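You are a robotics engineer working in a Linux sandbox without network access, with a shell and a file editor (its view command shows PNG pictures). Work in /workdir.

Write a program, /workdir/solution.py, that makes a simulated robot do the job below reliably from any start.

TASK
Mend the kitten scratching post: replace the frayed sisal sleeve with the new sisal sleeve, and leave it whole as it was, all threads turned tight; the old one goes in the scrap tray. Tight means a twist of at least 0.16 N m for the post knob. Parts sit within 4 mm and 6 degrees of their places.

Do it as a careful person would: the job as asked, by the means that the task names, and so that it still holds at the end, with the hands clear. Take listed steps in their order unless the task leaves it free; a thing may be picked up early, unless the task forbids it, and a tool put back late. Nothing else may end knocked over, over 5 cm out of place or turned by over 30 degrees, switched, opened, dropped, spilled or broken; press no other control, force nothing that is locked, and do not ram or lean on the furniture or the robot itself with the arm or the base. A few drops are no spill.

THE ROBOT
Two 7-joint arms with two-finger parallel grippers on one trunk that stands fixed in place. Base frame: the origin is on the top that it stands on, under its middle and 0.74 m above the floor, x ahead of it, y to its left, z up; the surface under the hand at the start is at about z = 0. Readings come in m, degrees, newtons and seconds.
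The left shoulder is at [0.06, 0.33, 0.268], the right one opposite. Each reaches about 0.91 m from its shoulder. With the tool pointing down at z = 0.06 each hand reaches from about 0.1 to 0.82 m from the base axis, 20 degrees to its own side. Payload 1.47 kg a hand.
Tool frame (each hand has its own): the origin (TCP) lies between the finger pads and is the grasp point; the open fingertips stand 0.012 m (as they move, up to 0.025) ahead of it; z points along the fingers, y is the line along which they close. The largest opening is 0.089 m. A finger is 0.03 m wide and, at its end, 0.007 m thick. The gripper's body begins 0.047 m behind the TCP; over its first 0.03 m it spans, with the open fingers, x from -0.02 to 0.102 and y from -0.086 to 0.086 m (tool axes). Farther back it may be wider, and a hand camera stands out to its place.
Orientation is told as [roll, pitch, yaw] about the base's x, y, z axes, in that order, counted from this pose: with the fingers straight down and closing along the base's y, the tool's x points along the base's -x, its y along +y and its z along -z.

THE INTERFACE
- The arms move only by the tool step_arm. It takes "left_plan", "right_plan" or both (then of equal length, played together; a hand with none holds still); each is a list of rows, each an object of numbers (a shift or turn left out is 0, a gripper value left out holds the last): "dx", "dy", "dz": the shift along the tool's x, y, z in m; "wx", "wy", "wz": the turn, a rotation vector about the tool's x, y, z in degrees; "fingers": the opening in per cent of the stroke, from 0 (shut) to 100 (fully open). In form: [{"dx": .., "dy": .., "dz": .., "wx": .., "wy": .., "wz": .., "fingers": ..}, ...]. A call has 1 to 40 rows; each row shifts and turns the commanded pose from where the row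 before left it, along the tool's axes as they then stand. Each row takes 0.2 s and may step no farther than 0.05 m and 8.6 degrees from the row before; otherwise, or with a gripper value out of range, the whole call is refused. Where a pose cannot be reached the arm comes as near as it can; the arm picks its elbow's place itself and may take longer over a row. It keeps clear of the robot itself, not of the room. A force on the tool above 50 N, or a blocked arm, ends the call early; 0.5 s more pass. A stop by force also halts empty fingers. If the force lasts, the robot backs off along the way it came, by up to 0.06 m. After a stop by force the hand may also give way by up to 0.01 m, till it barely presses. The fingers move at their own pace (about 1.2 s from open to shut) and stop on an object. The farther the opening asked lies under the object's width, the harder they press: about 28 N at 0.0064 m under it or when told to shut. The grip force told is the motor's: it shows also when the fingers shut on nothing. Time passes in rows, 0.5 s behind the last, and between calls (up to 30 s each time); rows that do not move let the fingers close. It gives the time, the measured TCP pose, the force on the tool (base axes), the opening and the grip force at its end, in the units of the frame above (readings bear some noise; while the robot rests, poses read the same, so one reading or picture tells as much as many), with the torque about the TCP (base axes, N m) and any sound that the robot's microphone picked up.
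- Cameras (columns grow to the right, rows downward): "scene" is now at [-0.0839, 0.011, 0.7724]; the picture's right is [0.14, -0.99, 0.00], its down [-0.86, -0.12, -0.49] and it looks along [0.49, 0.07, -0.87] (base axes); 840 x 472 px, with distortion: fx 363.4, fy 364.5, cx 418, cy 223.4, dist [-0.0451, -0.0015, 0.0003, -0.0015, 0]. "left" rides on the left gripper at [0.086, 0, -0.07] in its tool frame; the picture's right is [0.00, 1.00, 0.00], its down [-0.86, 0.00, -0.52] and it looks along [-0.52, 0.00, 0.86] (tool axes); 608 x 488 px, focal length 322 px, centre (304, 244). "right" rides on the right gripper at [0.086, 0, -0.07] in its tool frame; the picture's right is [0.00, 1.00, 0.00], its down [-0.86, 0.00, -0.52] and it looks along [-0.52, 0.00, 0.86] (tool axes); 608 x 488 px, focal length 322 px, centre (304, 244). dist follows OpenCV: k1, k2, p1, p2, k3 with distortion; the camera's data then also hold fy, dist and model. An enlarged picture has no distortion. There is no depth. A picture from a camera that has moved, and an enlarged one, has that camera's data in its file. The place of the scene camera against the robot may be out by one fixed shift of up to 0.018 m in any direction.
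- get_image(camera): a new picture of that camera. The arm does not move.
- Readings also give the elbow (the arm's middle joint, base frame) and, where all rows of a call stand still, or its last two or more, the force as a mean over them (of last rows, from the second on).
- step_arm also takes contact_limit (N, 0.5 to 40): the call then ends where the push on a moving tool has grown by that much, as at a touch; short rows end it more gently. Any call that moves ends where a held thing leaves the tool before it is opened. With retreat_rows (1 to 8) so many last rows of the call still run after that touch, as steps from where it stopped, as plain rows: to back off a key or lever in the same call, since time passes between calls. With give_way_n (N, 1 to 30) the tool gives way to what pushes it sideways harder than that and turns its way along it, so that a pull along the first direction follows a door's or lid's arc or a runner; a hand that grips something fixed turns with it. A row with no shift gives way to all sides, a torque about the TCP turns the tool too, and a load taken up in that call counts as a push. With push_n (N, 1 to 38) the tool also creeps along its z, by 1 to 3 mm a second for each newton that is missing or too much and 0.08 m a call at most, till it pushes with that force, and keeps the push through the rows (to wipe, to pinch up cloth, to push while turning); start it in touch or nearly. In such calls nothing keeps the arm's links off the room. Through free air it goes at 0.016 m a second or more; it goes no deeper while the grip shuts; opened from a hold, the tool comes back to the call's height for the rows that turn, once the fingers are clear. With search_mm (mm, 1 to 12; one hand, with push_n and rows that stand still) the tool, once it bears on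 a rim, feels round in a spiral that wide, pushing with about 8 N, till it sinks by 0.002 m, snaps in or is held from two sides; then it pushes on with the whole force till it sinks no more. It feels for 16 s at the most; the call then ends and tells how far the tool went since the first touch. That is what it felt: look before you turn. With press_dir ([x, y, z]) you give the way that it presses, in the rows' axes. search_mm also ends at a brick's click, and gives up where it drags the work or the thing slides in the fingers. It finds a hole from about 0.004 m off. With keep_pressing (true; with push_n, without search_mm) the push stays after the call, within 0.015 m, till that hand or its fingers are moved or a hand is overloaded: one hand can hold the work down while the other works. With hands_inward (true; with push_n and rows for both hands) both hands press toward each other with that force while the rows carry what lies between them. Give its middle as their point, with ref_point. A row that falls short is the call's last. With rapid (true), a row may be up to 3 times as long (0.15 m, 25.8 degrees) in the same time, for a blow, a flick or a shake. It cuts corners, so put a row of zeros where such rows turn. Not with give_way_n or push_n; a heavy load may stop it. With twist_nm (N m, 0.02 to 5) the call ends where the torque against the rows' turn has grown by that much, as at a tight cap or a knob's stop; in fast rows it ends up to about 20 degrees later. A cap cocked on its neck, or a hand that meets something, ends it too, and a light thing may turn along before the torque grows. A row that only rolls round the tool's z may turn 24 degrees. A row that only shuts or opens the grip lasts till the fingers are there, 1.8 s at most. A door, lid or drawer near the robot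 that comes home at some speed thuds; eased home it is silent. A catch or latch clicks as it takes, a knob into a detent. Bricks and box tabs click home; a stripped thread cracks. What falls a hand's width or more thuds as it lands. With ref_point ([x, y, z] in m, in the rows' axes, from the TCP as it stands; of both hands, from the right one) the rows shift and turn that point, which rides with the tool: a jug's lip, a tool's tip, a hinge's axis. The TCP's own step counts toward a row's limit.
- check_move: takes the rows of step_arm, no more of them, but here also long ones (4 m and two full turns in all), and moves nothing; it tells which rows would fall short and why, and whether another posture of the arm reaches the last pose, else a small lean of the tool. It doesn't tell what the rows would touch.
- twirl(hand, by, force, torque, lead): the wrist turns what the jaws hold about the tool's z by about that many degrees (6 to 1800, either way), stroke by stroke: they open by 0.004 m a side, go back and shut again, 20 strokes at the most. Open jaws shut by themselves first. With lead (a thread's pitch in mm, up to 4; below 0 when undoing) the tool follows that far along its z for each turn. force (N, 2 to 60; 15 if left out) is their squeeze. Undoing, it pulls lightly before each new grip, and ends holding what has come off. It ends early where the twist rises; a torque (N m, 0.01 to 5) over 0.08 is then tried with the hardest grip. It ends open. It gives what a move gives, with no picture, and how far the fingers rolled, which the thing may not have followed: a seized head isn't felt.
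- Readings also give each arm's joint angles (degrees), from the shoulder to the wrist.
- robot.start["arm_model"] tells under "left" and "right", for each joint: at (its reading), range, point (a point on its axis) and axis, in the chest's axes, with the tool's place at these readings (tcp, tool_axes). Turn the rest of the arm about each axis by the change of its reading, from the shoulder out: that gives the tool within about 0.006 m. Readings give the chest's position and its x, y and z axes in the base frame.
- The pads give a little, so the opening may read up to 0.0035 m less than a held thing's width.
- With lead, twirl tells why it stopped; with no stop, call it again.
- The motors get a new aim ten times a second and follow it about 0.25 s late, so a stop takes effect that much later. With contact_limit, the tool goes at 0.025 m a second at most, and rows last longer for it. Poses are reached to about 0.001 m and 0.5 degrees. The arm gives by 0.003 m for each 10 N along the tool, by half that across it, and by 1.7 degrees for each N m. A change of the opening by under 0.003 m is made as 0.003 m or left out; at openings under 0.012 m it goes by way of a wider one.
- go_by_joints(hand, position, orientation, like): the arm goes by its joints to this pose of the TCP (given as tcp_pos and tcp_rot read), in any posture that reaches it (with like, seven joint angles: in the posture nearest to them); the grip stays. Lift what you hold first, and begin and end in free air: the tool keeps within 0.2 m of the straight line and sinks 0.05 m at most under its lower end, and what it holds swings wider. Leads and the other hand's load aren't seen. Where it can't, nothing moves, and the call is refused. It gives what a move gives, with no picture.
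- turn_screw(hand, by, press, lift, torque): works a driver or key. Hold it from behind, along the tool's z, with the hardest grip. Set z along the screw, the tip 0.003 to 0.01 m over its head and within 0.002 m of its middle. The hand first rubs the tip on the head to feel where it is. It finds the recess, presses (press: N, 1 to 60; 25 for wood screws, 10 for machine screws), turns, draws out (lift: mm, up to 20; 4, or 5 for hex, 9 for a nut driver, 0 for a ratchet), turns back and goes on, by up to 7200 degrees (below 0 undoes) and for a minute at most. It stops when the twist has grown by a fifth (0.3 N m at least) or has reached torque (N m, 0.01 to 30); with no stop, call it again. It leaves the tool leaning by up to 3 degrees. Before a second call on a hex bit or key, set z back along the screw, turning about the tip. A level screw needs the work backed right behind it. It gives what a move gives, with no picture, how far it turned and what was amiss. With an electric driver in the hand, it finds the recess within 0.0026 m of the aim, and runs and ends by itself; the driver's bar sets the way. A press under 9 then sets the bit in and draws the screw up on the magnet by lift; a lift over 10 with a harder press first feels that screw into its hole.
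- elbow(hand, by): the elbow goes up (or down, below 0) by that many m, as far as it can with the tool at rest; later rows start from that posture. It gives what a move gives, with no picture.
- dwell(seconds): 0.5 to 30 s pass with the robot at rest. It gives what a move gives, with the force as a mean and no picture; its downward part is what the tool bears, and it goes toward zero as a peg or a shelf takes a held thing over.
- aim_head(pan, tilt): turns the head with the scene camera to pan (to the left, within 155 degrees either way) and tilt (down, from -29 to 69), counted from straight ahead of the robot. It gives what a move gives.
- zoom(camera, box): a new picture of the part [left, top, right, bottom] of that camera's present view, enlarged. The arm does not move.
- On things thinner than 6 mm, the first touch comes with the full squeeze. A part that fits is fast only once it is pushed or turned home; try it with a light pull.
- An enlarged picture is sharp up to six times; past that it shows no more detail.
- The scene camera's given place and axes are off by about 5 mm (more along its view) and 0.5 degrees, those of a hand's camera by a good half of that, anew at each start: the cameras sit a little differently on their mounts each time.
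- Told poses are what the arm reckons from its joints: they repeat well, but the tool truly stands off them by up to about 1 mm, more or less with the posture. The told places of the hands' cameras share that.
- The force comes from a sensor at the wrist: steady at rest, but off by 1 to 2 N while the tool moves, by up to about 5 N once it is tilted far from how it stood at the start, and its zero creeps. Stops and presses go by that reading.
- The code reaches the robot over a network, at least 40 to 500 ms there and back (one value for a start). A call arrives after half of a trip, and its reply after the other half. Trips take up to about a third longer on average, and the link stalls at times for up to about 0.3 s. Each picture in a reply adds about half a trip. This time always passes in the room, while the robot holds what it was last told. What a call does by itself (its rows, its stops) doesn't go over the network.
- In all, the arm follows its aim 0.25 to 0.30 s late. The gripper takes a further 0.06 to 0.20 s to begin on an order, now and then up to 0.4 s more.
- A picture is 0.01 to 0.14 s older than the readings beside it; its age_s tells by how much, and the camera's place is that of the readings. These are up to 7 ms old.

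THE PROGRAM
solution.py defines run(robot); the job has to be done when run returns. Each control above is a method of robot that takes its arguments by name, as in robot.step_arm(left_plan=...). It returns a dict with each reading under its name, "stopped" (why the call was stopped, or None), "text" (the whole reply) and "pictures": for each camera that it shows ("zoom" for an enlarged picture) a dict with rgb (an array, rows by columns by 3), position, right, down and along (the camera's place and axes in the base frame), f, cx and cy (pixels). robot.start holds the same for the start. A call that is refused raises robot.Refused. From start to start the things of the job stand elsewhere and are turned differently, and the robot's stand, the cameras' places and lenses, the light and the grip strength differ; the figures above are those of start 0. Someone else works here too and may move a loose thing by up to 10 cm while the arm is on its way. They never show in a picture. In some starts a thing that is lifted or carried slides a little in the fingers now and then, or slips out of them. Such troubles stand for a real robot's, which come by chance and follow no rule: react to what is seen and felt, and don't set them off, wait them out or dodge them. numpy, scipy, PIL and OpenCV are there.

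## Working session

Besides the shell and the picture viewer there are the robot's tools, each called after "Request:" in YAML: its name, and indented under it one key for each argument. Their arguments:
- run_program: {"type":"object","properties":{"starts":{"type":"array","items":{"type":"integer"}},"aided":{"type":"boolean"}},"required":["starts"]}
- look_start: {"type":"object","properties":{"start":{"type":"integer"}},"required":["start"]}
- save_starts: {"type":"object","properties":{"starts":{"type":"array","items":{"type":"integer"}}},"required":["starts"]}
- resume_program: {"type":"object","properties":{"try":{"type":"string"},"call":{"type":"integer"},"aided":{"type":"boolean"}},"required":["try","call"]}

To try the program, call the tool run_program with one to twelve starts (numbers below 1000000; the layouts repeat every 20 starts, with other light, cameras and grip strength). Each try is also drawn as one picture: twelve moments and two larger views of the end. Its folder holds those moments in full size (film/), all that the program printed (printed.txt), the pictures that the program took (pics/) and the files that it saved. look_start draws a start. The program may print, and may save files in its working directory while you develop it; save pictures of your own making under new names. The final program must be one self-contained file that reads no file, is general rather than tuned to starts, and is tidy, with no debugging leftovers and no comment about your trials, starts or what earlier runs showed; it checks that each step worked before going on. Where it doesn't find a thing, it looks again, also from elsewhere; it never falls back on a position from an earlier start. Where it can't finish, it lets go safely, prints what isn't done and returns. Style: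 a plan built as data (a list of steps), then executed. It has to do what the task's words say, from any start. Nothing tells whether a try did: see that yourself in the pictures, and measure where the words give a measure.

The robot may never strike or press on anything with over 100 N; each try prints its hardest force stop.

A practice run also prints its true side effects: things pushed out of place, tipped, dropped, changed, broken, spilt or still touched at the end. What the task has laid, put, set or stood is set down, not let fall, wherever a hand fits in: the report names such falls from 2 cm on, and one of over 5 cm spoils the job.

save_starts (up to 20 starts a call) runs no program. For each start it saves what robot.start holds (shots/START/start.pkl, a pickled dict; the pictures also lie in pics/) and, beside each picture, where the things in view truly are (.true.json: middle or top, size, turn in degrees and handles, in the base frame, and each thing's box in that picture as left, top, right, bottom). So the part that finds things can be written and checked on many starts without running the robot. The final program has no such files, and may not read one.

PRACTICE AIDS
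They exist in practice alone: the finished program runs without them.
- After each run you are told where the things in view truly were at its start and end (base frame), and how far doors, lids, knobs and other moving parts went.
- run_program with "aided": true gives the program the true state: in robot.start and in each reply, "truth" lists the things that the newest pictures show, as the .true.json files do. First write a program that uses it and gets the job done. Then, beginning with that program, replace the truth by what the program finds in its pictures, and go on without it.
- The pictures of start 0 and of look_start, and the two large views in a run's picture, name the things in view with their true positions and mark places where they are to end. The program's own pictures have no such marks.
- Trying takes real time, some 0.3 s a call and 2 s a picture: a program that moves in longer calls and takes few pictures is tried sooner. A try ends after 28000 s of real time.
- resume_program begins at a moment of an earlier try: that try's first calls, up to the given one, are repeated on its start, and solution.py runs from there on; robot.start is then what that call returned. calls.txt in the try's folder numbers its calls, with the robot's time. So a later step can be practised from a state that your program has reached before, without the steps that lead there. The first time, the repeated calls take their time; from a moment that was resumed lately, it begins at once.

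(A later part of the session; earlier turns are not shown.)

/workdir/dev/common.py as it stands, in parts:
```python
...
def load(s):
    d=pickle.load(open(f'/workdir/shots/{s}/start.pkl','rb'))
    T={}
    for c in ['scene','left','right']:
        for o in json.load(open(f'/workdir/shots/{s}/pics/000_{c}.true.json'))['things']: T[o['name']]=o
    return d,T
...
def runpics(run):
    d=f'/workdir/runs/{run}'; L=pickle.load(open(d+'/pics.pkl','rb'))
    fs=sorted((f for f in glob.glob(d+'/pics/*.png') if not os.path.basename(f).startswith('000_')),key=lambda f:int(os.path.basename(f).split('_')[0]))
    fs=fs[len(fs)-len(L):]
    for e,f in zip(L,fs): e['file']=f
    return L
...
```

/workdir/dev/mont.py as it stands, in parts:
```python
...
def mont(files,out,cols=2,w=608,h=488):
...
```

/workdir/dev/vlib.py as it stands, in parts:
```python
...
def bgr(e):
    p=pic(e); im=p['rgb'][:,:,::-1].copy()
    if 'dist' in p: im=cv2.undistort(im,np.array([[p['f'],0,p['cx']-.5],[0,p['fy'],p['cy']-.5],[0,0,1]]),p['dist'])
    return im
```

```bash
cd /workdir && cat src/5_job.py
```

```text
# ------------------------------------------------------------------------------------------------ job

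LEAST_LEAN = -60.0
WIDE, NARROW = 0.028, 0.014     # how much wider than a part the fingers open
PROBES = [np.zeros(2)] + [size * heading(angle) for size, count in ((1.0, 6), (1.85, 12))
                          for angle in sorted(np.arange(count) * 360 / count, key=lambda angle: abs(wrap(angle, 180)))]


def most_lean(part):
    """Beyond this lean the hand's camera would meet the table beside the part."""
    return max(30.0, part.lean + 15)


def rod_rise(part):
    """How far over its seat a part is clear of the stud."""
    return STUD_TOP + 0.03 - part.seat


def grasps(part, place, extra_leans=(0,)):
    """Tool poses at which to take the part, each followed by the lean that would then hold it upright."""
    options = []
    either_end = part not in (KNOB, TOY)
    for axis in [axis for axis in (place.axis, -place.axis) if axis[2] > -0.3] if either_end else [place.axis]:
        if part is TOY:
            yaws = place.yaw + np.array([0, 180])
        elif norm(axis[:2]) < 0.1:
            yaws = place.yaw + np.arange(0, 360, 45 if part is KNOB else 36)
        else:
            yaws = bearing(axis) + np.array([0, 180])
        for yaw, extra in grid(yaws, extra_leans):
            slope = wrap(np.degrees(np.arctan2(axis[:2] @ heading(yaw), axis[2])) - 30) + 30
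            lean = np.clip(part.lean - slope, LEAST_LEAN, most_lean(part)) + extra
            tcp = place.centre + part.grip * (axis if part.lean else -tool_axes(yaw, lean)[:, 2])
            options.append([*tcp, yaw, lean, lean + slope])
    return np.array(options)


class Job:
    """The skills that the steps of the plan use. One arm works at a time while the other one rests."""

    def __init__(self, robot):
        link = Link(robot)
        self.arm, self.other = Arm(link, "right"), Arm(link, "left")
        self.bench = Bench(link, [self.arm, self.other])
        self.held = None        # the part in the fingers
        self.grasp = None       # its place in the tool frame

    # ---- moving about

    def front(self, opening=None):
        """Balls in the tool frame that cover the fingers and what they hold."""
        if self.held:
            return np.vstack([finger_balls(self.held.width + NARROW), self.grasp.balls(part_balls(self.held))])
        return finger_balls(opening or self.arm.reading("width"))

    def travel(self, goals, rise=0.0, opening=None):
        """Go to a pose by rise over the goal that is best to reach; gives that goal."""
        routes = self.arm.routes(goals, rise)
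        costs = self.arm.rehearse(routes, self.front(opening), self.bench.blocks(), self.other)
        for _ in range(20):
            best = np.argmin(costs)
            if not np.isfinite(costs[best]):
                break
            if self.arm.can_take(routes[best]):
                self.arm.move(*routes[best, 1:-1], speed=0.15 if self.held else 0.22, opening=opening)
                return routes[best, -1]
            costs[(routes[:, -1] == routes[best, -1]).all(1)] += 1
            costs[best] = np.inf
        raise NoWay(f"the {self.arm.side} arm has no clear way")

    def rest(self):
        """Take the working arm aside, out of the other's way and of the scene camera's view."""
        places = [self.arm.shoulder + 0.38 * heading(angle * np.sign(self.arm.shoulder[1])) for angle in (50, 60)]
        if norm(self.arm.aim.xy - places).min() > 0.01:
            self.travel([pose(xy, 0.48, self.arm.easy_yaw(xy)) for xy in places])

    def change_arms(self):
        self.rest()
        self.arm, self.other = self.other, self.arm

    def reach(self, goals, rise=0.0, opening=STROKE, onward=None):
        """Like travel, with the arm that better suits the goals and the onward poses that are to follow."""
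        def cost(arm, poses, descent):
            return arm.rehearse(arm.routes(poses, descent), self.front(opening), self.bench.blocks()).min()

        efforts = {arm: cost(arm, goals, rise) + (min(cost(arm, onward, 0.2), 50) if onward else 0) + extra
                   for arm, extra in ((self.arm, 0.0), (self.other, 0.5))}
        for arm in sorted(efforts, key=efforts.get):
            if np.isfinite(efforts[arm]):
                if arm is not self.arm:
                    self.change_arms()
                try:
                    return self.travel(goals, rise, opening)
                except NoWay:
                    continue
        raise NoWay("neither arm has a clear way")

    def lower(self, goal, beyond=0.0, speed=0.025):
        """Go down to the goal, and by beyond past it, or until a touch; gives how far over the goal that ends."""
        self.arm.move(raised(goal, -beyond), speed=speed, touch=TOUCH_N)
        return self.arm.aim.z - goal[2]

    def rise(self):
        """Go straight up until the fingers and their load are over whatever stands beneath them."""
        front, blocks = self.front(), np.array(self.bench.blocks())
        lowest = (self.arm.aim.points(front[:, :3])[:, 2] - front[:, 3]).min()
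        top = blocks[outside(self.arm.aim.centre, blocks) < 0.02, -1].max(initial=TRAY.top)
        self.arm.move(raised(self.arm.pose, max(top + 0.012 - lowest, 0)), speed=0.06)

    def hover(self, goal):
        """Shift, at the present height, to right over the goal."""
        self.arm.move(at_height(goal, self.arm.aim.z), speed=0.06)

    # ---- taking parts up

    def find(self, part):
        """The part's place. One that is not known is looked for from more and more sides."""
        views = []
        for xy in [] if part in self.bench.places else self.bench.lookouts(part):
            try:
                self.reach([pose(xy, 0.36, yaw, -20) for yaw in range(0, 360, 30)])
            except NoWay:
                continue
            views.append(self.bench.eyes.hand(self.arm))
            if self.bench.search(part, views):
                break
        if part not in self.bench.places:
            raise Trouble(f"the {part.name} is nowhere to be seen")
        return self.bench.places[part]

    def approach(self, part, onward=None):
        """Put the open fingers round the part; gives the lean at which they would hold it upright."""
        for _ in range(5):
            place = self.find(part)
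            if part is TOY and place.tilt > 50:
                self.tip_upright(place)
                continue
            on_post = part in self.bench.stack
            rise = rod_rise(part) if on_post else 0.075
            try:
                goal = self.reach(grasps(part, place)[:, :5], rise, part.width + WIDE, onward)
            except NoWay:
                leans = (0,) if on_post else (0, 25, -25)
                goal = self.reach(grasps(part, place, leans)[:, :5], rise, part.width + NARROW, onward)
            if not self.bench.confirm(part, self.arm):
                continue
            options = grasps(part, self.bench.places[part], (0, 25, -25))
            changes = norm(wrap(options[:, :5] - goal) / [0.015, 0.015, 0.015, 15, 15])
            if changes.min() < 1:
                *goal, upright = options[np.argmin(changes)]
                self.hover(goal)
                if self.lower(goal) > 0.004:
                    raise Trouble(f"the fingers met something on their way to the {part.name}")
                return upright
        raise Trouble(f"the {part.name} is not where it was seen")

    def tip_upright(self, place):
        """Push the toy arm that lies on its side over, so that it stands on its underside."""
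        away = -unit(place.axis[:2])
        start = place.xy - 0.03 * away
        goal = self.reach([pose(start, place.z + 0.034, place.yaw + turn) for turn in (0, 180)], 0.05, 0.013)
        if self.lower(goal) < 0.004:
            self.arm.move(pose(place.xy + 0.02 * away, *goal[2:]), speed=0.02, touch=TOUCH_N)
        self.rise()
        self.bench.forget(TOY)

    def check_grip(self, part):
        if abs(self.arm.reading("width") - part.width - 0.001) > 0.0045 or self.arm.reading("grasp_force") < 8:
            raise Slipped(f"the fingers do not hold the {part.name}")

    def lift(self, part, upright):
        """Lift the part that the fingers have shut on."""
        self.check_grip(part)
        place = self.bench.forget(part)
        turn = place.yaw - self.arm.pose[3] if part is TOY else 0.0
        axes = tool_axes(0.0, upright).T @ Place.at((0, 0), 0, turn).axes
        self.held, self.grasp = part, Place(part.grip * (-axes[:, 2] if part.lean else np.array([0, 0, 1])), axes)
        self.rise()
        self.check_hold()

    def check_hold(self):
        """Feel and see how the part now sits in the fingers."""
        self.check_grip(self.held)
        self.grasp = self.bench.in_hand(self.held, self.grasp, self.arm)

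    def pick(self, part, onward=None):
        if not self.held:
            upright = self.approach(part, onward)
            self.arm.fingers(part.width - 0.009)
            self.lift(part, upright)

    def take(self, part, onward):
        """End with the part held the way it is mounted. One that lay wrong is set down better and taken anew."""
        for _ in range(4):
            self.pick(part, onward)
            if self.holds_well():
                return
            self.park()
        raise Trouble(f"the {part.name} does not come to sit well in the fingers")

    def upright_lean(self):
        """The lean at which the held part stands upright."""
        return np.degrees(np.arctan2(-self.grasp.axis[0], -self.grasp.axis[2]))

    def holds_well(self):
        return abs(self.upright_lean() - self.held.lean) < 10 and abs(norm(self.grasp.centre) - self.held.grip) < 0.012

    # ---- putting parts down

    def carrying(self, xy, floor, yaw, lean):
        """The tool pose at which the held part rests at this place."""
        turned = Place(np.zeros(3), tool_axes(yaw, lean)) @ self.grasp
        return pose(xy - turned.xy, floor + half_height(self.held, turned.axis) - turned.z, yaw, lean)

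    def release(self, place):
        """Let go of the part, which rests at this place, and draw the hand off."""
        part, self.held = self.held, None
        self.bench.note(part, place)
        self.arm.fingers(part.width + NARROW)
        self.rise()
        if not self.bench.confirm(part, self.arm):
            raise Trouble(f"the {part.name} did not stay where it was put")

    def set_down(self, goal):
        if self.lower(raised(goal, 0.01)) > 0.004 or self.lower(goal, 0.012, speed=0.01) < -0.011:
            self.check_grip(self.held)
            raise Trouble(f"the {self.held.name} did not come to rest at the right height")
        self.release(self.arm.aim @ self.grasp)

    def park(self):
        """Set the held part down on a free spot: upright or, where the hand can't lean so far, a quarter turn off."""
        leans = wrap(self.upright_lean() + np.array([0, -90, 90, 180]))
        lean = next(lean for lean in leans if LEAST_LEAN - 6 < lean < most_lean(self.held) + 6)
        spots = self.bench.free_spots(self.held)
        self.set_down(self.travel([self.carrying(spot[:2], 0.0, spot[2], lean) for spot in spots], 0.06))

    def thread_on(self, part):
        """Take the part over the post and let it down till it is seated, feeling round for the rod if need be."""
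        foot = self.bench.places[FOOT]
        yaws = self.bench.seat(part).yaw + np.arange(0, 360, 180 if part is TOY else 36)
        self.take(part, [pose(foot.xy, part.seat + part.height / 2 + part.grip, yaw, part.lean) for yaw in yaws])

        def seated(yaw):
            turn = (Place(np.zeros(3), tool_axes(0.0, self.upright_lean())) @ self.grasp).yaw
            z = part.seat + (THREAD_LENGTH if part is KNOB else 0.0)
            return self.carrying(self.bench.places[FOOT].xy, z, yaw - turn, self.upright_lean())

        if part is KNOB:
            yaws = self.arm.easy_yaw(foot.xy) + np.array([-20, 0, 20])
        goal = self.travel([seated(yaw) for yaw in yaws], rod_rise(part))
        self.bench.look_over()
        self.check_hold()
        goal = min((seated(yaw) for yaw in yaws), key=lambda option: abs(wrap(option[3] - goal[3])))
        if norm(goal[:2] - self.arm.aim.xy) > 0.02 or not self.holds_well():
            raise Trouble(f"the {part.name} is out of line with the post")
        self.hover(goal)
        rim, pitch = (THREAD_LENGTH, 0.0018) if part is KNOB else (ROD_TOP - part.seat, 0.0028)
        self.lower(raised(goal, rim + 0.003))
        for probe in PROBES:
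            shifted = pose(goal[:2] + norm(probe) * heading(goal[3] + bearing(probe)), *goal[2:])
            self.hover(shifted)
            if self.lower(raised(shifted, rim), 0.009, speed=0.008) < -0.004:
                break
            self.check_grip(part)
            self.arm.move(raised(self.arm.pose, 0.003), speed=0.02)
        else:
            raise Trouble(f"the {part.name} does not find the rod")
        if part is not KNOB:
            if self.lower(raised(shifted, 0.005)) > 0.01 or self.lower(shifted, 0.008, speed=0.008) > 0.01:
                raise Trouble(f"the {part.name} sticks on the rod")
        self.check_grip(part)

    def twirl(self, by, torque):
        """Turn the knob until the robot stops for a reason; gives that reason."""
        for _ in range(7):
            stopped = self.arm.act("twirl", hand=self.arm.side, by=by, force=20, torque=torque,
                                   lead=float(np.sign(by)) * THREAD_PITCH_MM)
            if stopped:
                return stopped
        raise Trouble("the post knob turns without end")

    # ---- steps; each can be begun again after a trouble

    def survey(self):
        self.withdraw()
        self.bench.survey()

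    def calibrate(self):
        """Look at the toy arm's balls from two sides and heights with each hand, to learn how the cameras sit."""
        post, views = self.bench.places[FOOT].xy, []
        for _ in range(2):
            self.change_arms()
            for z, turn in ((0.44, -90), (0.33, -90), (0.33, 90), (0.44, 90)):
                try:
                    self.travel([pose(post, z, self.arm.easy_yaw(post) + turn)], opening=STROKE)
                except NoWay:
                    continue
                views.append(self.bench.eyes.hand(self.arm))
        self.bench.calibrate(views)
        self.bench.search(NEW, views)

    def unscrew(self, part):
        if part in self.bench.stack:
            upright = self.approach(part)
            stopped = self.twirl(-1800, 0.6)
            if "come off" not in stopped:
                raise Trouble(f"undoing the {part.name}: {stopped}")
            self.lift(part, upright)
        self.lay_aside(part)

    def lay_aside(self, part):
        if not self.bench.is_aside(part):
            self.pick(part, [pose(spot, 0.03, spot[2]) for spot in self.bench.free_spots(part)[::3]])
            self.park()

    def scrap(self, part):
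        tray = self.bench.places[TRAY]
        turns = grid([0, 180], [0, -9, 9, -18, 18]).sum(1)
        self.take(part, [pose(tray.xy + part.grip * heading(yaw), 0.05, yaw, part.lean - 90) for yaw in tray.yaw + turns])
        for _ in range(3):
            goal = self.travel([self.carrying(tray.xy, TRAY_FLOOR, yaw, self.upright_lean() - 90)
                                for yaw in tray.yaw + turns], 0.075)
            expected = Place(goal[:3], tool_axes(*goal[3:])) @ self.grasp
            self.bench.look_over(self.arm)
            self.check_hold()
            tray, actual = self.bench.places[TRAY], Place(goal[:3], tool_axes(*goal[3:])) @ self.grasp
            if norm(actual.xy - tray.xy) < 0.005 and norm(actual.axis - expected.axis) < 0.05:
                return self.set_down(goal)
        raise Trouble(f"the {part.name} is out of line with the tray")

    def mount(self, part):
        self.thread_on(part)
        self.release(self.bench.seat(part))

    def screw_on(self, part):
        if part in self.bench.stack:
            self.approach(part)
        else:
            self.thread_on(part)
        self.held = None
        self.bench.note(part, self.bench.seat(part))
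        stopped = self.twirl(1800, TIGHT_NM)
        if "rose to the torque" not in stopped:
            raise Trouble(f"tightening the {part.name}: {stopped}")
        self.held = part
        self.release(self.bench.seat(part))

    def withdraw(self):
        self.change_arms()
        self.change_arms()

    def make_safe(self):
        """After a trouble: set down what is still held, and lift the open hand clear."""
        try:
            if self.held:
                self.check_grip(self.held)
                self.rise()
                self.check_hold()
                self.park()
        except Slipped:
            self.bench.last_seen[self.held], self.held = self.arm.aim.xy, None
        self.arm.fingers(self.arm.reading("width") + (0.03 if self.arm.reading("width") < 0.06 else 0.0))
        self.rise()


# ----------------------------------------------------------------------------------------------- plan

PLAN = [
    ("find the post, the tray and the leaflet", Job.survey),
    ("measure the post and the cameras", Job.calibrate),
    ("find the new sleeve", Job.find, NEW),
    ("unscrew the post knob and lay it aside", Job.unscrew, KNOB),
    ("lay the toy arm aside", Job.lay_aside, TOY),
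    ("lay the brush ring aside", Job.lay_aside, BRUSH),
    ("lay the oak ring aside", Job.lay_aside, OAK),
    ("lay the frayed sleeve in the scrap tray", Job.scrap, OLD),
    ("put the new sleeve on", Job.mount, NEW),
    ("put the oak ring back", Job.mount, OAK),
    ("put the brush ring back", Job.mount, BRUSH),
    ("put the toy arm back", Job.mount, TOY),
    ("screw the post knob on tight", Job.screw_on, KNOB),
    ("take the hands clear", Job.withdraw),
]
ATTEMPTS = 5


def attempt(job, title, skill, *arguments):
    """Run a skill; tells whether it worked."""
    try:
        skill(job, *arguments)
    except Trouble as trouble:
        print(f"{title}: {trouble}")
        return False
    return True


def run(robot):
    job = Job(robot)
    for index, step in enumerate(PLAN):
        for _ in range(ATTEMPTS):
            if attempt(job, *step):
                break
            attempt(job, "let go safely", Job.make_safe)
        else:
            attempt(job, *PLAN[-1])
            print("Not done: " + "; ".join(title for title, *_ in PLAN[index:]))
            return
    print("The scratching post is mended.")
```

```bash
cd /workdir && for f in dev/build.sh dev/spy.py dev/vlib.py dev/common.py dev/mont.py dev/ed.py dev/lg.sh dev/fakeall.sh; do echo "#### $f"; cat $f; done; ls dev; ls; ls runs 2>/dev/null; cat /tmp/a.py
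```

```text
#### dev/build.sh
#!/bin/bash
# build.sh final | dev [extra files] | raw files...
cd /workdir
m=$1; shift
if [ $m = final ]; then cat src/*.py > solution.py; exit; fi
if [ $m = dev ]; then cat src/*.py "$@" > solution.py; else cat "$@" > solution.py; fi
python3 -c "
import pickle; print('\n_STRIP=True\n_ARM_MODEL=',pickle.load(open('shots/0/start.pkl','rb'))['arm_model'])" >> solution.py
cat dev/spy.py >> solution.py; python3 -m py_compile solution.py
#### dev/spy.py

# ---- dev wrapper
import pickle as _pk, io as _io, contextlib as _cl, traceback as _tb, time as _tm
class _Spy:
    def __init__(s,r):
        s.r=r; s.Refused=r.Refused; s.start=r.start; s.T={}; s.tag=''; s.n=0; s.log=[]; s.now=r.start; s.note(r.start)
        if 'arm_model' not in s.start: s.start=dict(s.start,arm_model=_ARM_MODEL)
    def note(s,o):
        for t in o.get('truth') or []:
            old=s.T.get(t['name']); s.T[t['name']]=t
            k=lambda t:(t.get('centre',t.get('top')),t['yaw'],t.get('tilt'))
            if old and (max(abs(a-b) for a,b in zip(k(old)[0],k(t)[0]))>.0005 or abs(wrap(old['yaw']-t['yaw']))>.5 or old.get('tilt')!=t.get('tilt')): print('      T',t['name'],*k(t))
    def __getattr__(s,name):
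        def f(**k):
            o=getattr(s.r,name)(**k); s.n+=1
            if 'left_tcp_pos' in o:
                s.now=o; h=k.get('hand') or ('left' if 'left_plan' in k else 'right')
                ex=[l for l in o['text'].split('\n') if not l.startswith(('left','right','chest','head','t:','stopped'))]
                print(f"   #{s.n} {name[:5]} {h[0]} t{o['t']}",o[h+'_tcp_pos'],o[h+'_tcp_rot'],'F',o[h+'_wrist_force'],'w',o[h+'_width'],o[h+'_grasp_force'],'q',[round(x) for x in o[h+'_joint angles']],(o['stopped'] or '').replace('the force on the tool changed by as much as was asked','TOUCH').split(';')[0],*ex)
            elif name=='check_move': print(f'   #{s.n} check',o['text'][:150])
            else:
                print(f'   #{s.n} pic{len(s.log)}',k,s.tag)
            s.note(o)
            for p in (o.get('pictures') or {}).values():
                s.log.append(dict(tag=s.tag,n=s.n,args=k,cam={a:b for a,b in p.items() if a!='rgb'},truth=dict(s.T),seen=[t['name'] for t in o.get('truth') or []],now={a:b for a,b in s.now.items() if a not in('pictures','text','truth')}))
            if _STRIP: o={a:b for a,b in o.items() if a!='truth'}
            return o
        return f
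_run=run
def run(robot):
    global SPY
    SPY=spy=_Spy(robot); buf=_io.StringIO(); t0=_tm.time()
    try:
        with _cl.redirect_stdout(buf):
            try: _run(spy)
            except Exception: print('CRASH',_tb.format_exc())
    finally:
        open('log.txt','w').write(buf.getvalue()); _pk.dump(spy.log,open('pics.pkl','wb'))
        print('\n'.join(l[:200] for l in buf.getvalue().split('\n') if l and not l.startswith(('  ','==')))[-700:], 'real %d s'%(_tm.time()-t0))
#### dev/vlib.py
import sys,glob; sys.path.insert(0,'/workdir/dev')
from common import *; from mont import mont
np.set_printoptions(suppress=True,precision=3,linewidth=200)
for f in sorted(glob.glob('/workdir/src/*.py')): exec(compile(open(f).read(),f,'exec'))
TRUE={KNOB:'post knob',TOY:'toy arm',BRUSH:'grooming brush ring',OAK:'oak ring',OLD:'frayed sisal sleeve',NEW:'new sisal sleeve',TRAY:'scrap tray inside',LEAFLET:'scratching post leaflet'}
class _R: start=load(0)[0]
LINK=Link(_R); ARMS=[Arm(LINK,h) for h in('right','left')]
def view(e,mounts):
    LINK.now=e['now']; return View(e['args']['camera'],pic(e),mounts,np.vstack([a.body() for a in ARMS]))
def true(e,p):
    t=e['truth'][TRUE[p]]; c=t.get('centre',t.get('top')); tilt=t.get('tilt',0)
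    return Place.at(c[:2],c[2]-.0125*(p is TOY) if isinstance(p,Part) else p.top,t['yaw']+(90 if p is TRAY else 0),90*round(tilt/90))
def bgr(e):
    p=pic(e); im=p['rgb'][:,:,::-1].copy()
    if 'dist' in p: im=cv2.undistort(im,np.array([[p['f'],0,p['cx']-.5],[0,p['fy'],p['cy']-.5],[0,0,1]]),p['dist'])
    return im
#### dev/common.py
import pickle,json,numpy as np
def load(s):
    d=pickle.load(open(f'/workdir/shots/{s}/start.pkl','rb'))
    T={}
    for c in ['scene','left','right']:
        for o in json.load(open(f'/workdir/shots/{s}/pics/000_{c}.true.json'))['things']: T[o['name']]=o
    return d,T
import glob,cv2,os
def runpics(run):
    d=f'/workdir/runs/{run}'; L=pickle.load(open(d+'/pics.pkl','rb'))
    fs=sorted((f for f in glob.glob(d+'/pics/*.png') if not os.path.basename(f).startswith('000_')),key=lambda f:int(os.path.basename(f).split('_')[0]))
    fs=fs[len(fs)-len(L):]
    for e,f in zip(L,fs): e['file']=f
    return L
def pic(e): return dict(e['cam'],rgb=cv2.imread(e['file'])[:,:,::-1].copy())
#### dev/mont.py
import sys,cv2,numpy as np
def mont(files,out,cols=2,w=608,h=488):
    ims=[]
    for f in files:
        im=cv2.imread(f) if isinstance(f,str) else f
        k=min(w/im.shape[1],h/im.shape[0]); im=cv2.resize(im,None,fx=k,fy=k,interpolation=cv2.INTER_AREA if k<1 else cv2.INTER_CUBIC)[:h,:w]
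        c=np.zeros((h,w,3),np.uint8); c[:im.shape[0],:im.shape[1]]=im
        if isinstance(f,str): cv2.putText(c,f.split('/')[-1],(5,18),0,.55,(0,255,255),1)
        ims.append(c)
    while len(ims)%cols: ims.append(ims[0]*0)
    cv2.imwrite(out,np.vstack([np.hstack(ims[i:i+cols]) for i in range(0,len(ims),cols)]))
if __name__=='__main__':
    cols=int(sys.argv[1]); w=int(sys.argv[2]); mont(sys.argv[3:],'/tmp/m.png',cols,w,int(w*488/608))
#### dev/ed.py
def sub(f,a,b):
    f='/workdir/'+f; s=open(f).read(); assert s.count(a)==1,(f,a,s.count(a)); open(f,'w').write(s.replace(a,b))
def between(f,a,b,new):
    f='/workdir/'+f; s=open(f).read(); i=s.index(a); j=s.index(b,i+1) if b else len(s); open(f,'w').write(s[:i]+new+s[j:])
#### dev/lg.sh
#!/bin/bash
# lg.sh run pattern before after  -> compact log
grep -m1 -B$3 -A$4 "$2" /workdir/runs/$1/log.txt | grep -v " pic[0-9]\|check ev" | sed 's/step_ //; s/stopped in row \([0-9]*\) ([a-z]* hand)/r\1/; s/, /,/g; s/^ *//' | if [ -z "$5" ]; then sed 's/ q \[[^]]*\]//'; else cat; fi | cut -c1-200
#### dev/fakeall.sh
cd /workdir; python3 dev/fake.py v 0 1 2 3 4 5 6 7 8 9 > /tmp/o1 & python3 dev/fake.py v 10 11 12 13 14 15 16 17 18 19 > /tmp/o2; wait; cat /tmp/o1 /tmp/o2 | grep -v "^  go\|^==" | awk '/^[0-9]+ ==/{printf "\n%s:",$1; n=0; next} n++<5{printf " %s", substr($0,1,150)}'
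aided_job.py
build.sh
carry_test.py
common.py
ed.py
fake.py
fakeall.sh
kin0.py
lg.sh
lib0.py
mont.py
spy.py
src_old
study.py
t1.py
topview.py
truth_bench.py
vlib.py
why.py
__pycache__
dev
pics
runs
shots
solution.py
src
start0
002_start0
003_start0
004_start0
005_start0
006_start0
007_start1
008_start0
008_start2
008_start3
008_start4
008_start5
008_start9
009_start0
009_start10
009_start3
009_start4
009_start5
009_start6
009_start7
009_start9
010_start1
010_start2
010_start9
011_start1
011_start2
011_start9
012_start10
012_start3
012_start4
012_start6
013_start3
014_start3
exec(open('/workdir/dev/vlib.py').read())
def ball(v,c,r):
    def merit(n,t):
        e,s=v.edges_along(ball_rims(c+n@v.camera.axes.T,r,v.camera.centre),t); return (e*s).sum(1)/(s.sum(1)+3)
    n=best_numbers(merit,np.array([.003,.003,.006]),[.003,.003,.002,.001,.001,.0005,.0005,.0005,.0005]); return c+n@v.camera.axes.T,merit(n[None],.0005)[0]
runs=['011_start1','011_start2','011_start9','012_start3','008_start0','008_start4','008_start5','009_start7','009_start10']
OB=[]
for run in runs:
    L=runpics(run); E=[e for e in L if e['tag'] in('hand','calib')][:8]; ob=[]
    for e in E:
        v=view(e,{}); B=true(e,TOY).points(TOY_BALLS)
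        for k in (0,1):
            c,s=ball(v,B[k],.014); ob.append((v.name,v.told,k,v.told.inverse().points(c[None])[0],s,B))
    print(run,np.round([o[4] for o in ob],2)); OB.append([o for o in ob if o[4]>.4])
    names=sorted({o[0] for o in ob}); ob=OB[-1]
    def res(x):
        r=[]; B=ob[0][5]+x[:6].reshape(2,3)
        for n,t,k,c,s,_ in ob:
            m=x[7+6*names.index(n):][:6]; p=(t@nudge(m)).inverse().points(B[k][None])[0]
            r+=[*(p[:2]/p[2]-c[:2]/c[2])*322/.7,(norm(p)/(norm(c)*(1+x[6]))-1)/.007]
        return np.r_[r,x[7:]/np.tile([.003]*3+[.3]*3,len(names))]
    s=least_squares(res,np.zeros(7+6*len(names)),loss='soft_l1',x_scale=np.r_[[.001]*6,.01,np.tile([.003]*3+[.3]*3,len(names))]); x=s.x; B=ob[0][5]+x[:6].reshape(2,3)
    print('  mid err',1000*x[:6].reshape(2,3).mean(0),'reach',norm(B[0]-B[1])*500,'r',14*(1+x[6]),'rms',s.fun.std().round(2),x[7:].reshape(-1,6)*([1000]*3+[1]*3))
ims=[]
for e in [runpics('012_start3')[i] for i in (0,2,3,16)]:
    v=view(e,{}); im=bgr(e); im[v.depth<5,0]=255; ims.append(im)
mont(ims,'/tmp/m.png',4,456,366)
```

```bash
cd /workdir && nproc && cat > /tmp/b.py <<'E'
exec(open('/workdir/dev/vlib.py').read())
L=runpics('012_start3')
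print([(i,e['tag'],e['args']['camera'][0]+('z' if 'box' in e['args'] else '')) for i,e in enumerate(L)])
print(L[0]['truth'])
mont([bgr(L[0]),bgr(L[1])],'/tmp/m.png',1,1000,565)
E
python3 /tmp/b.py
```

```text
2
[(0, 'survey', 's'), (1, 'survey_zoom', 'sz'), (2, 'hand', 'l'), (3, 'hand', 'l'), (4, 'hand', 'l'), (5, 'hand', 'l'), (6, 'hand', 'r'), (7, 'hand', 'r'), (8, 'hand', 'r'), (9, 'hand', 'r'), (10, 'search new sleeve', 's'), (11, 'search new sleeve', 'sz'), (12, 'confirm post knob', 'l'), (13, 'confirm post knob', 'sz'), (14, 'held post knob', 'l'), (15, 'confirm post knob', 'l'), (16, 'confirm post knob', 'sz'), (17, 'confirm toy arm', 'l'), (18, 'confirm toy arm', 'sz'), (19, 'held toy arm', 'l'), (20, 'confirm toy arm', 'l'), (21, 'confirm toy arm', 'sz'), (22, 'confirm brush ring', 'l'), (23, 'confirm brush ring', 'sz'), (24, 'held brush ring', 'l'), (25, 'confirm brush ring', 'l'), (26, 'confirm brush ring', 'sz'), (27, 'confirm oak ring', 'l'), (28, 'confirm oak ring', 'sz'), (29, 'held oak ring', 'l'), (30, 'confirm oak ring', 'l'), (31, 'confirm oak ring', 'sz'), (32, 'confirm frayed sleeve', 'l'), (33, 'confirm frayed sleeve', 'sz'), (34, 'held frayed sleeve', 'l'), (35, 'foot', 'sz'), (36, 'over', 's'), (37, 'over', 'l'), (38, 'held frayed sleeve', 'l'), (39, 'confirm frayed sleeve', 'l'), (40, 'confirm frayed sleeve', 'sz'), (41, 'confirm new sleeve', 'l'), (42, 'confirm new sleeve', 'sz'), (43, 'held new sleeve', 'l'), (44, 'foot', 'sz'), (45, 'over', 's'), (46, 'held new sleeve', 'l'), (47, 'held new sleeve', 'l'), (48, 'confirm new sleeve', 'l'), (49, 'confirm new sleeve', 'sz'), (50, 'confirm new sleeve', 'l'), (51, 'confirm new sleeve', 'sz'), (52, 'held new sleeve', 'l'), (53, 'foot', 'sz'), (54, 'over', 's'), (55, 'held new sleeve', 'l'), (56, 'held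 new sleeve', 'l'), (57, 'confirm new sleeve', 'l'), (58, 'confirm new sleeve', 'sz'), (59, 'confirm new sleeve', 'l'), (60, 'confirm new sleeve', 'sz'), (61, 'held new sleeve', 'l'), (62, 'foot', 'sz'), (63, 'over', 's'), (64, 'held new sleeve', 'l'), (65, 'held new sleeve', 'l'), (66, 'confirm new sleeve', 'l'), (67, 'confirm new sleeve', 'sz'), (68, 'confirm new sleeve', 'l'), (69, 'confirm new sleeve', 'sz'), (70, 'held new sleeve', 'l'), (71, 'foot', 'sz'), (72, 'over', 's'), (73, 'held new sleeve', 'l'), (74, 'held new sleeve', 'l'), (75, 'confirm new sleeve', 'l'), (76, 'confirm new sleeve', 'sz'), (77, 'confirm new sleeve', 'l'), (78, 'confirm new sleeve', 'sz'), (79, 'held new sleeve', 'l'), (80, 'foot', 'sz'), (81, 'over', 's'), (82, 'held new sleeve', 'l'), (83, 'held new sleeve', 'l'), (84, 'confirm new sleeve', 'l'), (85, 'confirm new sleeve', 'sz')]
{'new sisal sleeve': {'name': 'new sisal sleeve', 'centre': [0.219, 0.322, 0.085], 'size': [0.055, 0.052, 0.15], 'yaw': 96.0, 'tilt': 0, 'foot_top_z': [0.01, 0.16]}, 'oak ring': {'name': 'oak ring', 'centre': [0.24, 0.17, 0.19], 'size': [0.058, 0.055, 0.016], 'yaw': -90.0, 'tilt': 0, 'foot_top_z': [0.182, 0.198]}, 'grooming brush ring': {'name': 'grooming brush ring', 'centre': [0.24, 0.17, 0.213], 'size': [0.054, 0.051, 0.03], 'yaw': -90.0, 'tilt': 0, 'foot_top_z': [0.198, 0.228]}, 'toy arm': {'name': 'toy arm', 'centre': [0.24, 0.17, 0.248], 'size': [0.16, 0.046, 0.04], 'yaw': -90.0, 'tilt': 0, 'foot_top_z': [0.228, 0.268]}, 'post knob': {'name': 'post knob', 'centre': [0.24, 0.17, 0.257], 'size': [0.038, 0.038, 0.028], 'yaw': -90.0, 'tilt': 0, 'foot_top_z': [0.243, 0.271]}, 'frayed sisal sleeve': {'name': 'frayed sisal sleeve', 'centre': [0.24, 0.17, 0.107], 'size': [0.055, 0.052, 0.15], 'yaw': -90.0, 'tilt':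 0, 'foot_top_z': [0.032, 0.182]}, 'scrap tray inside': {'name': 'scrap tray inside', 'top': [0.24, -0.028, 0.014], 'size': [0.132, 0.178], 'yaw': -90.0}, 'scratching post leaflet': {'name': 'scratching post leaflet', 'centre': [0.508, 0.151, 0.133], 'size': [0.42, 0.193, 0.265], 'yaw': -81.0, 'tilt': 0, 'foot_top_z': [0.0, 0.265]}, 'kitten post foot': {'name': 'kitten post foot', 'centre': [0.24, 0.17, 0.133], 'size': [0.18, 0.18, 0.246], 'yaw': -90.0, 'tilt': 0, 'foot_top_z': [0.01, 0.257]}, 'scrap tray': {'name': 'scrap tray', 'centre': [0.24, -0.028, 0.026], 'size': [0.14, 0.186, 0.032], 'yaw': -90.0, 'tilt': 0, 'foot_top_z': [0.01, 0.042]}, 'mending board': {'name': 'mending board', 'centre': [0.24, 0.17, 0.005], 'size': [0.55, 0.2, 0.01], 'yaw': -90.0, 'tilt': 0, 'foot_top_z': [0.0, 0.01]}}
```

View /tmp/m.png

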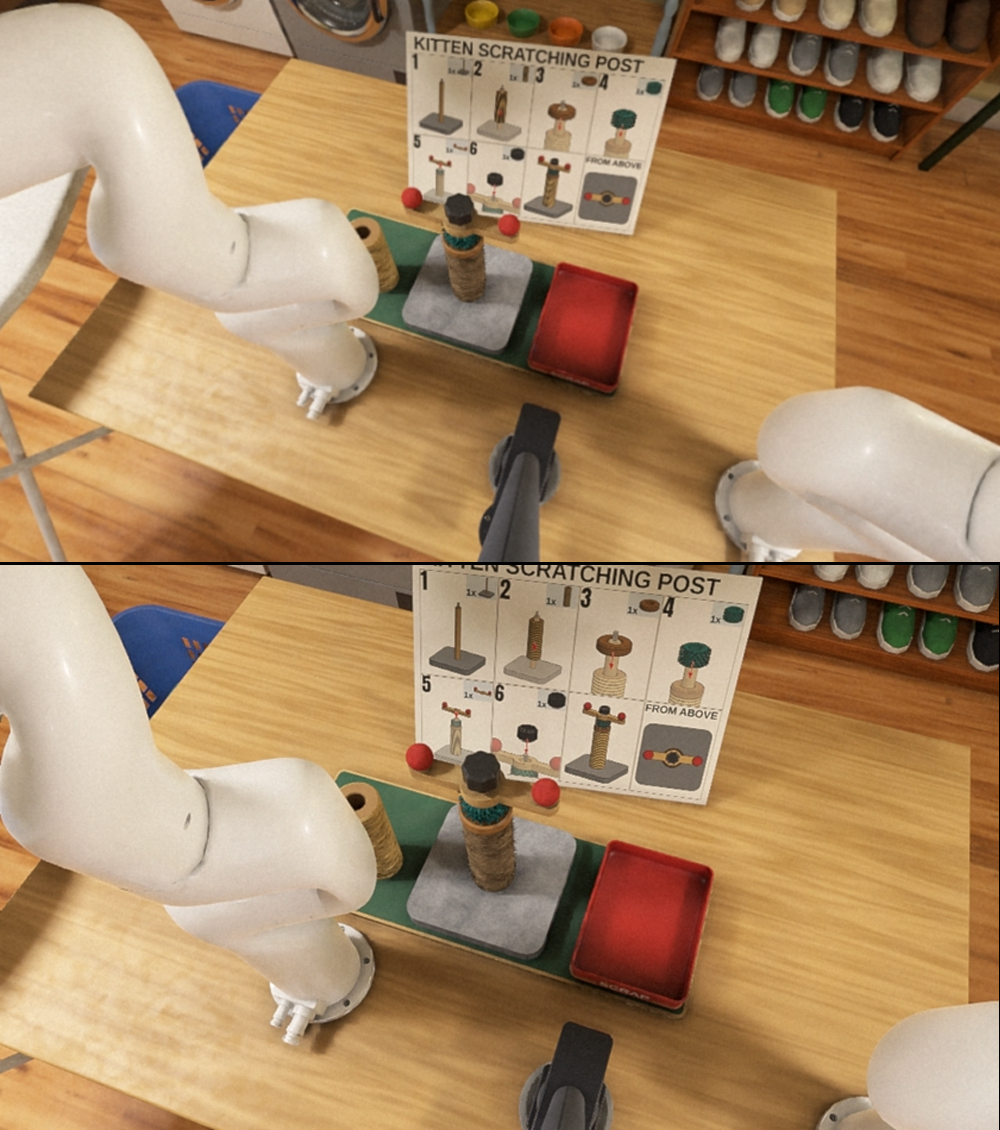

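```bash
cd /workdir && cat > /tmp/b.py <<'E'
exec(open('/workdir/dev/vlib.py').read())
mont([load(s)[0]['pictures']['scene']['rgb'][20:400,200:680,::-1].copy() for s in range(20)],'/tmp/m.png',5,300,238)
L=runpics('012_start3')
mont([bgr(L[i]) for i in (2,3,12,14,15,17,19,20,22,24,25,27,29,30,32,34,37,39,41,46)],'/tmp/m2.png',5,320,257)
E
python3 /tmp/b.py
```

```text
(no output)
```

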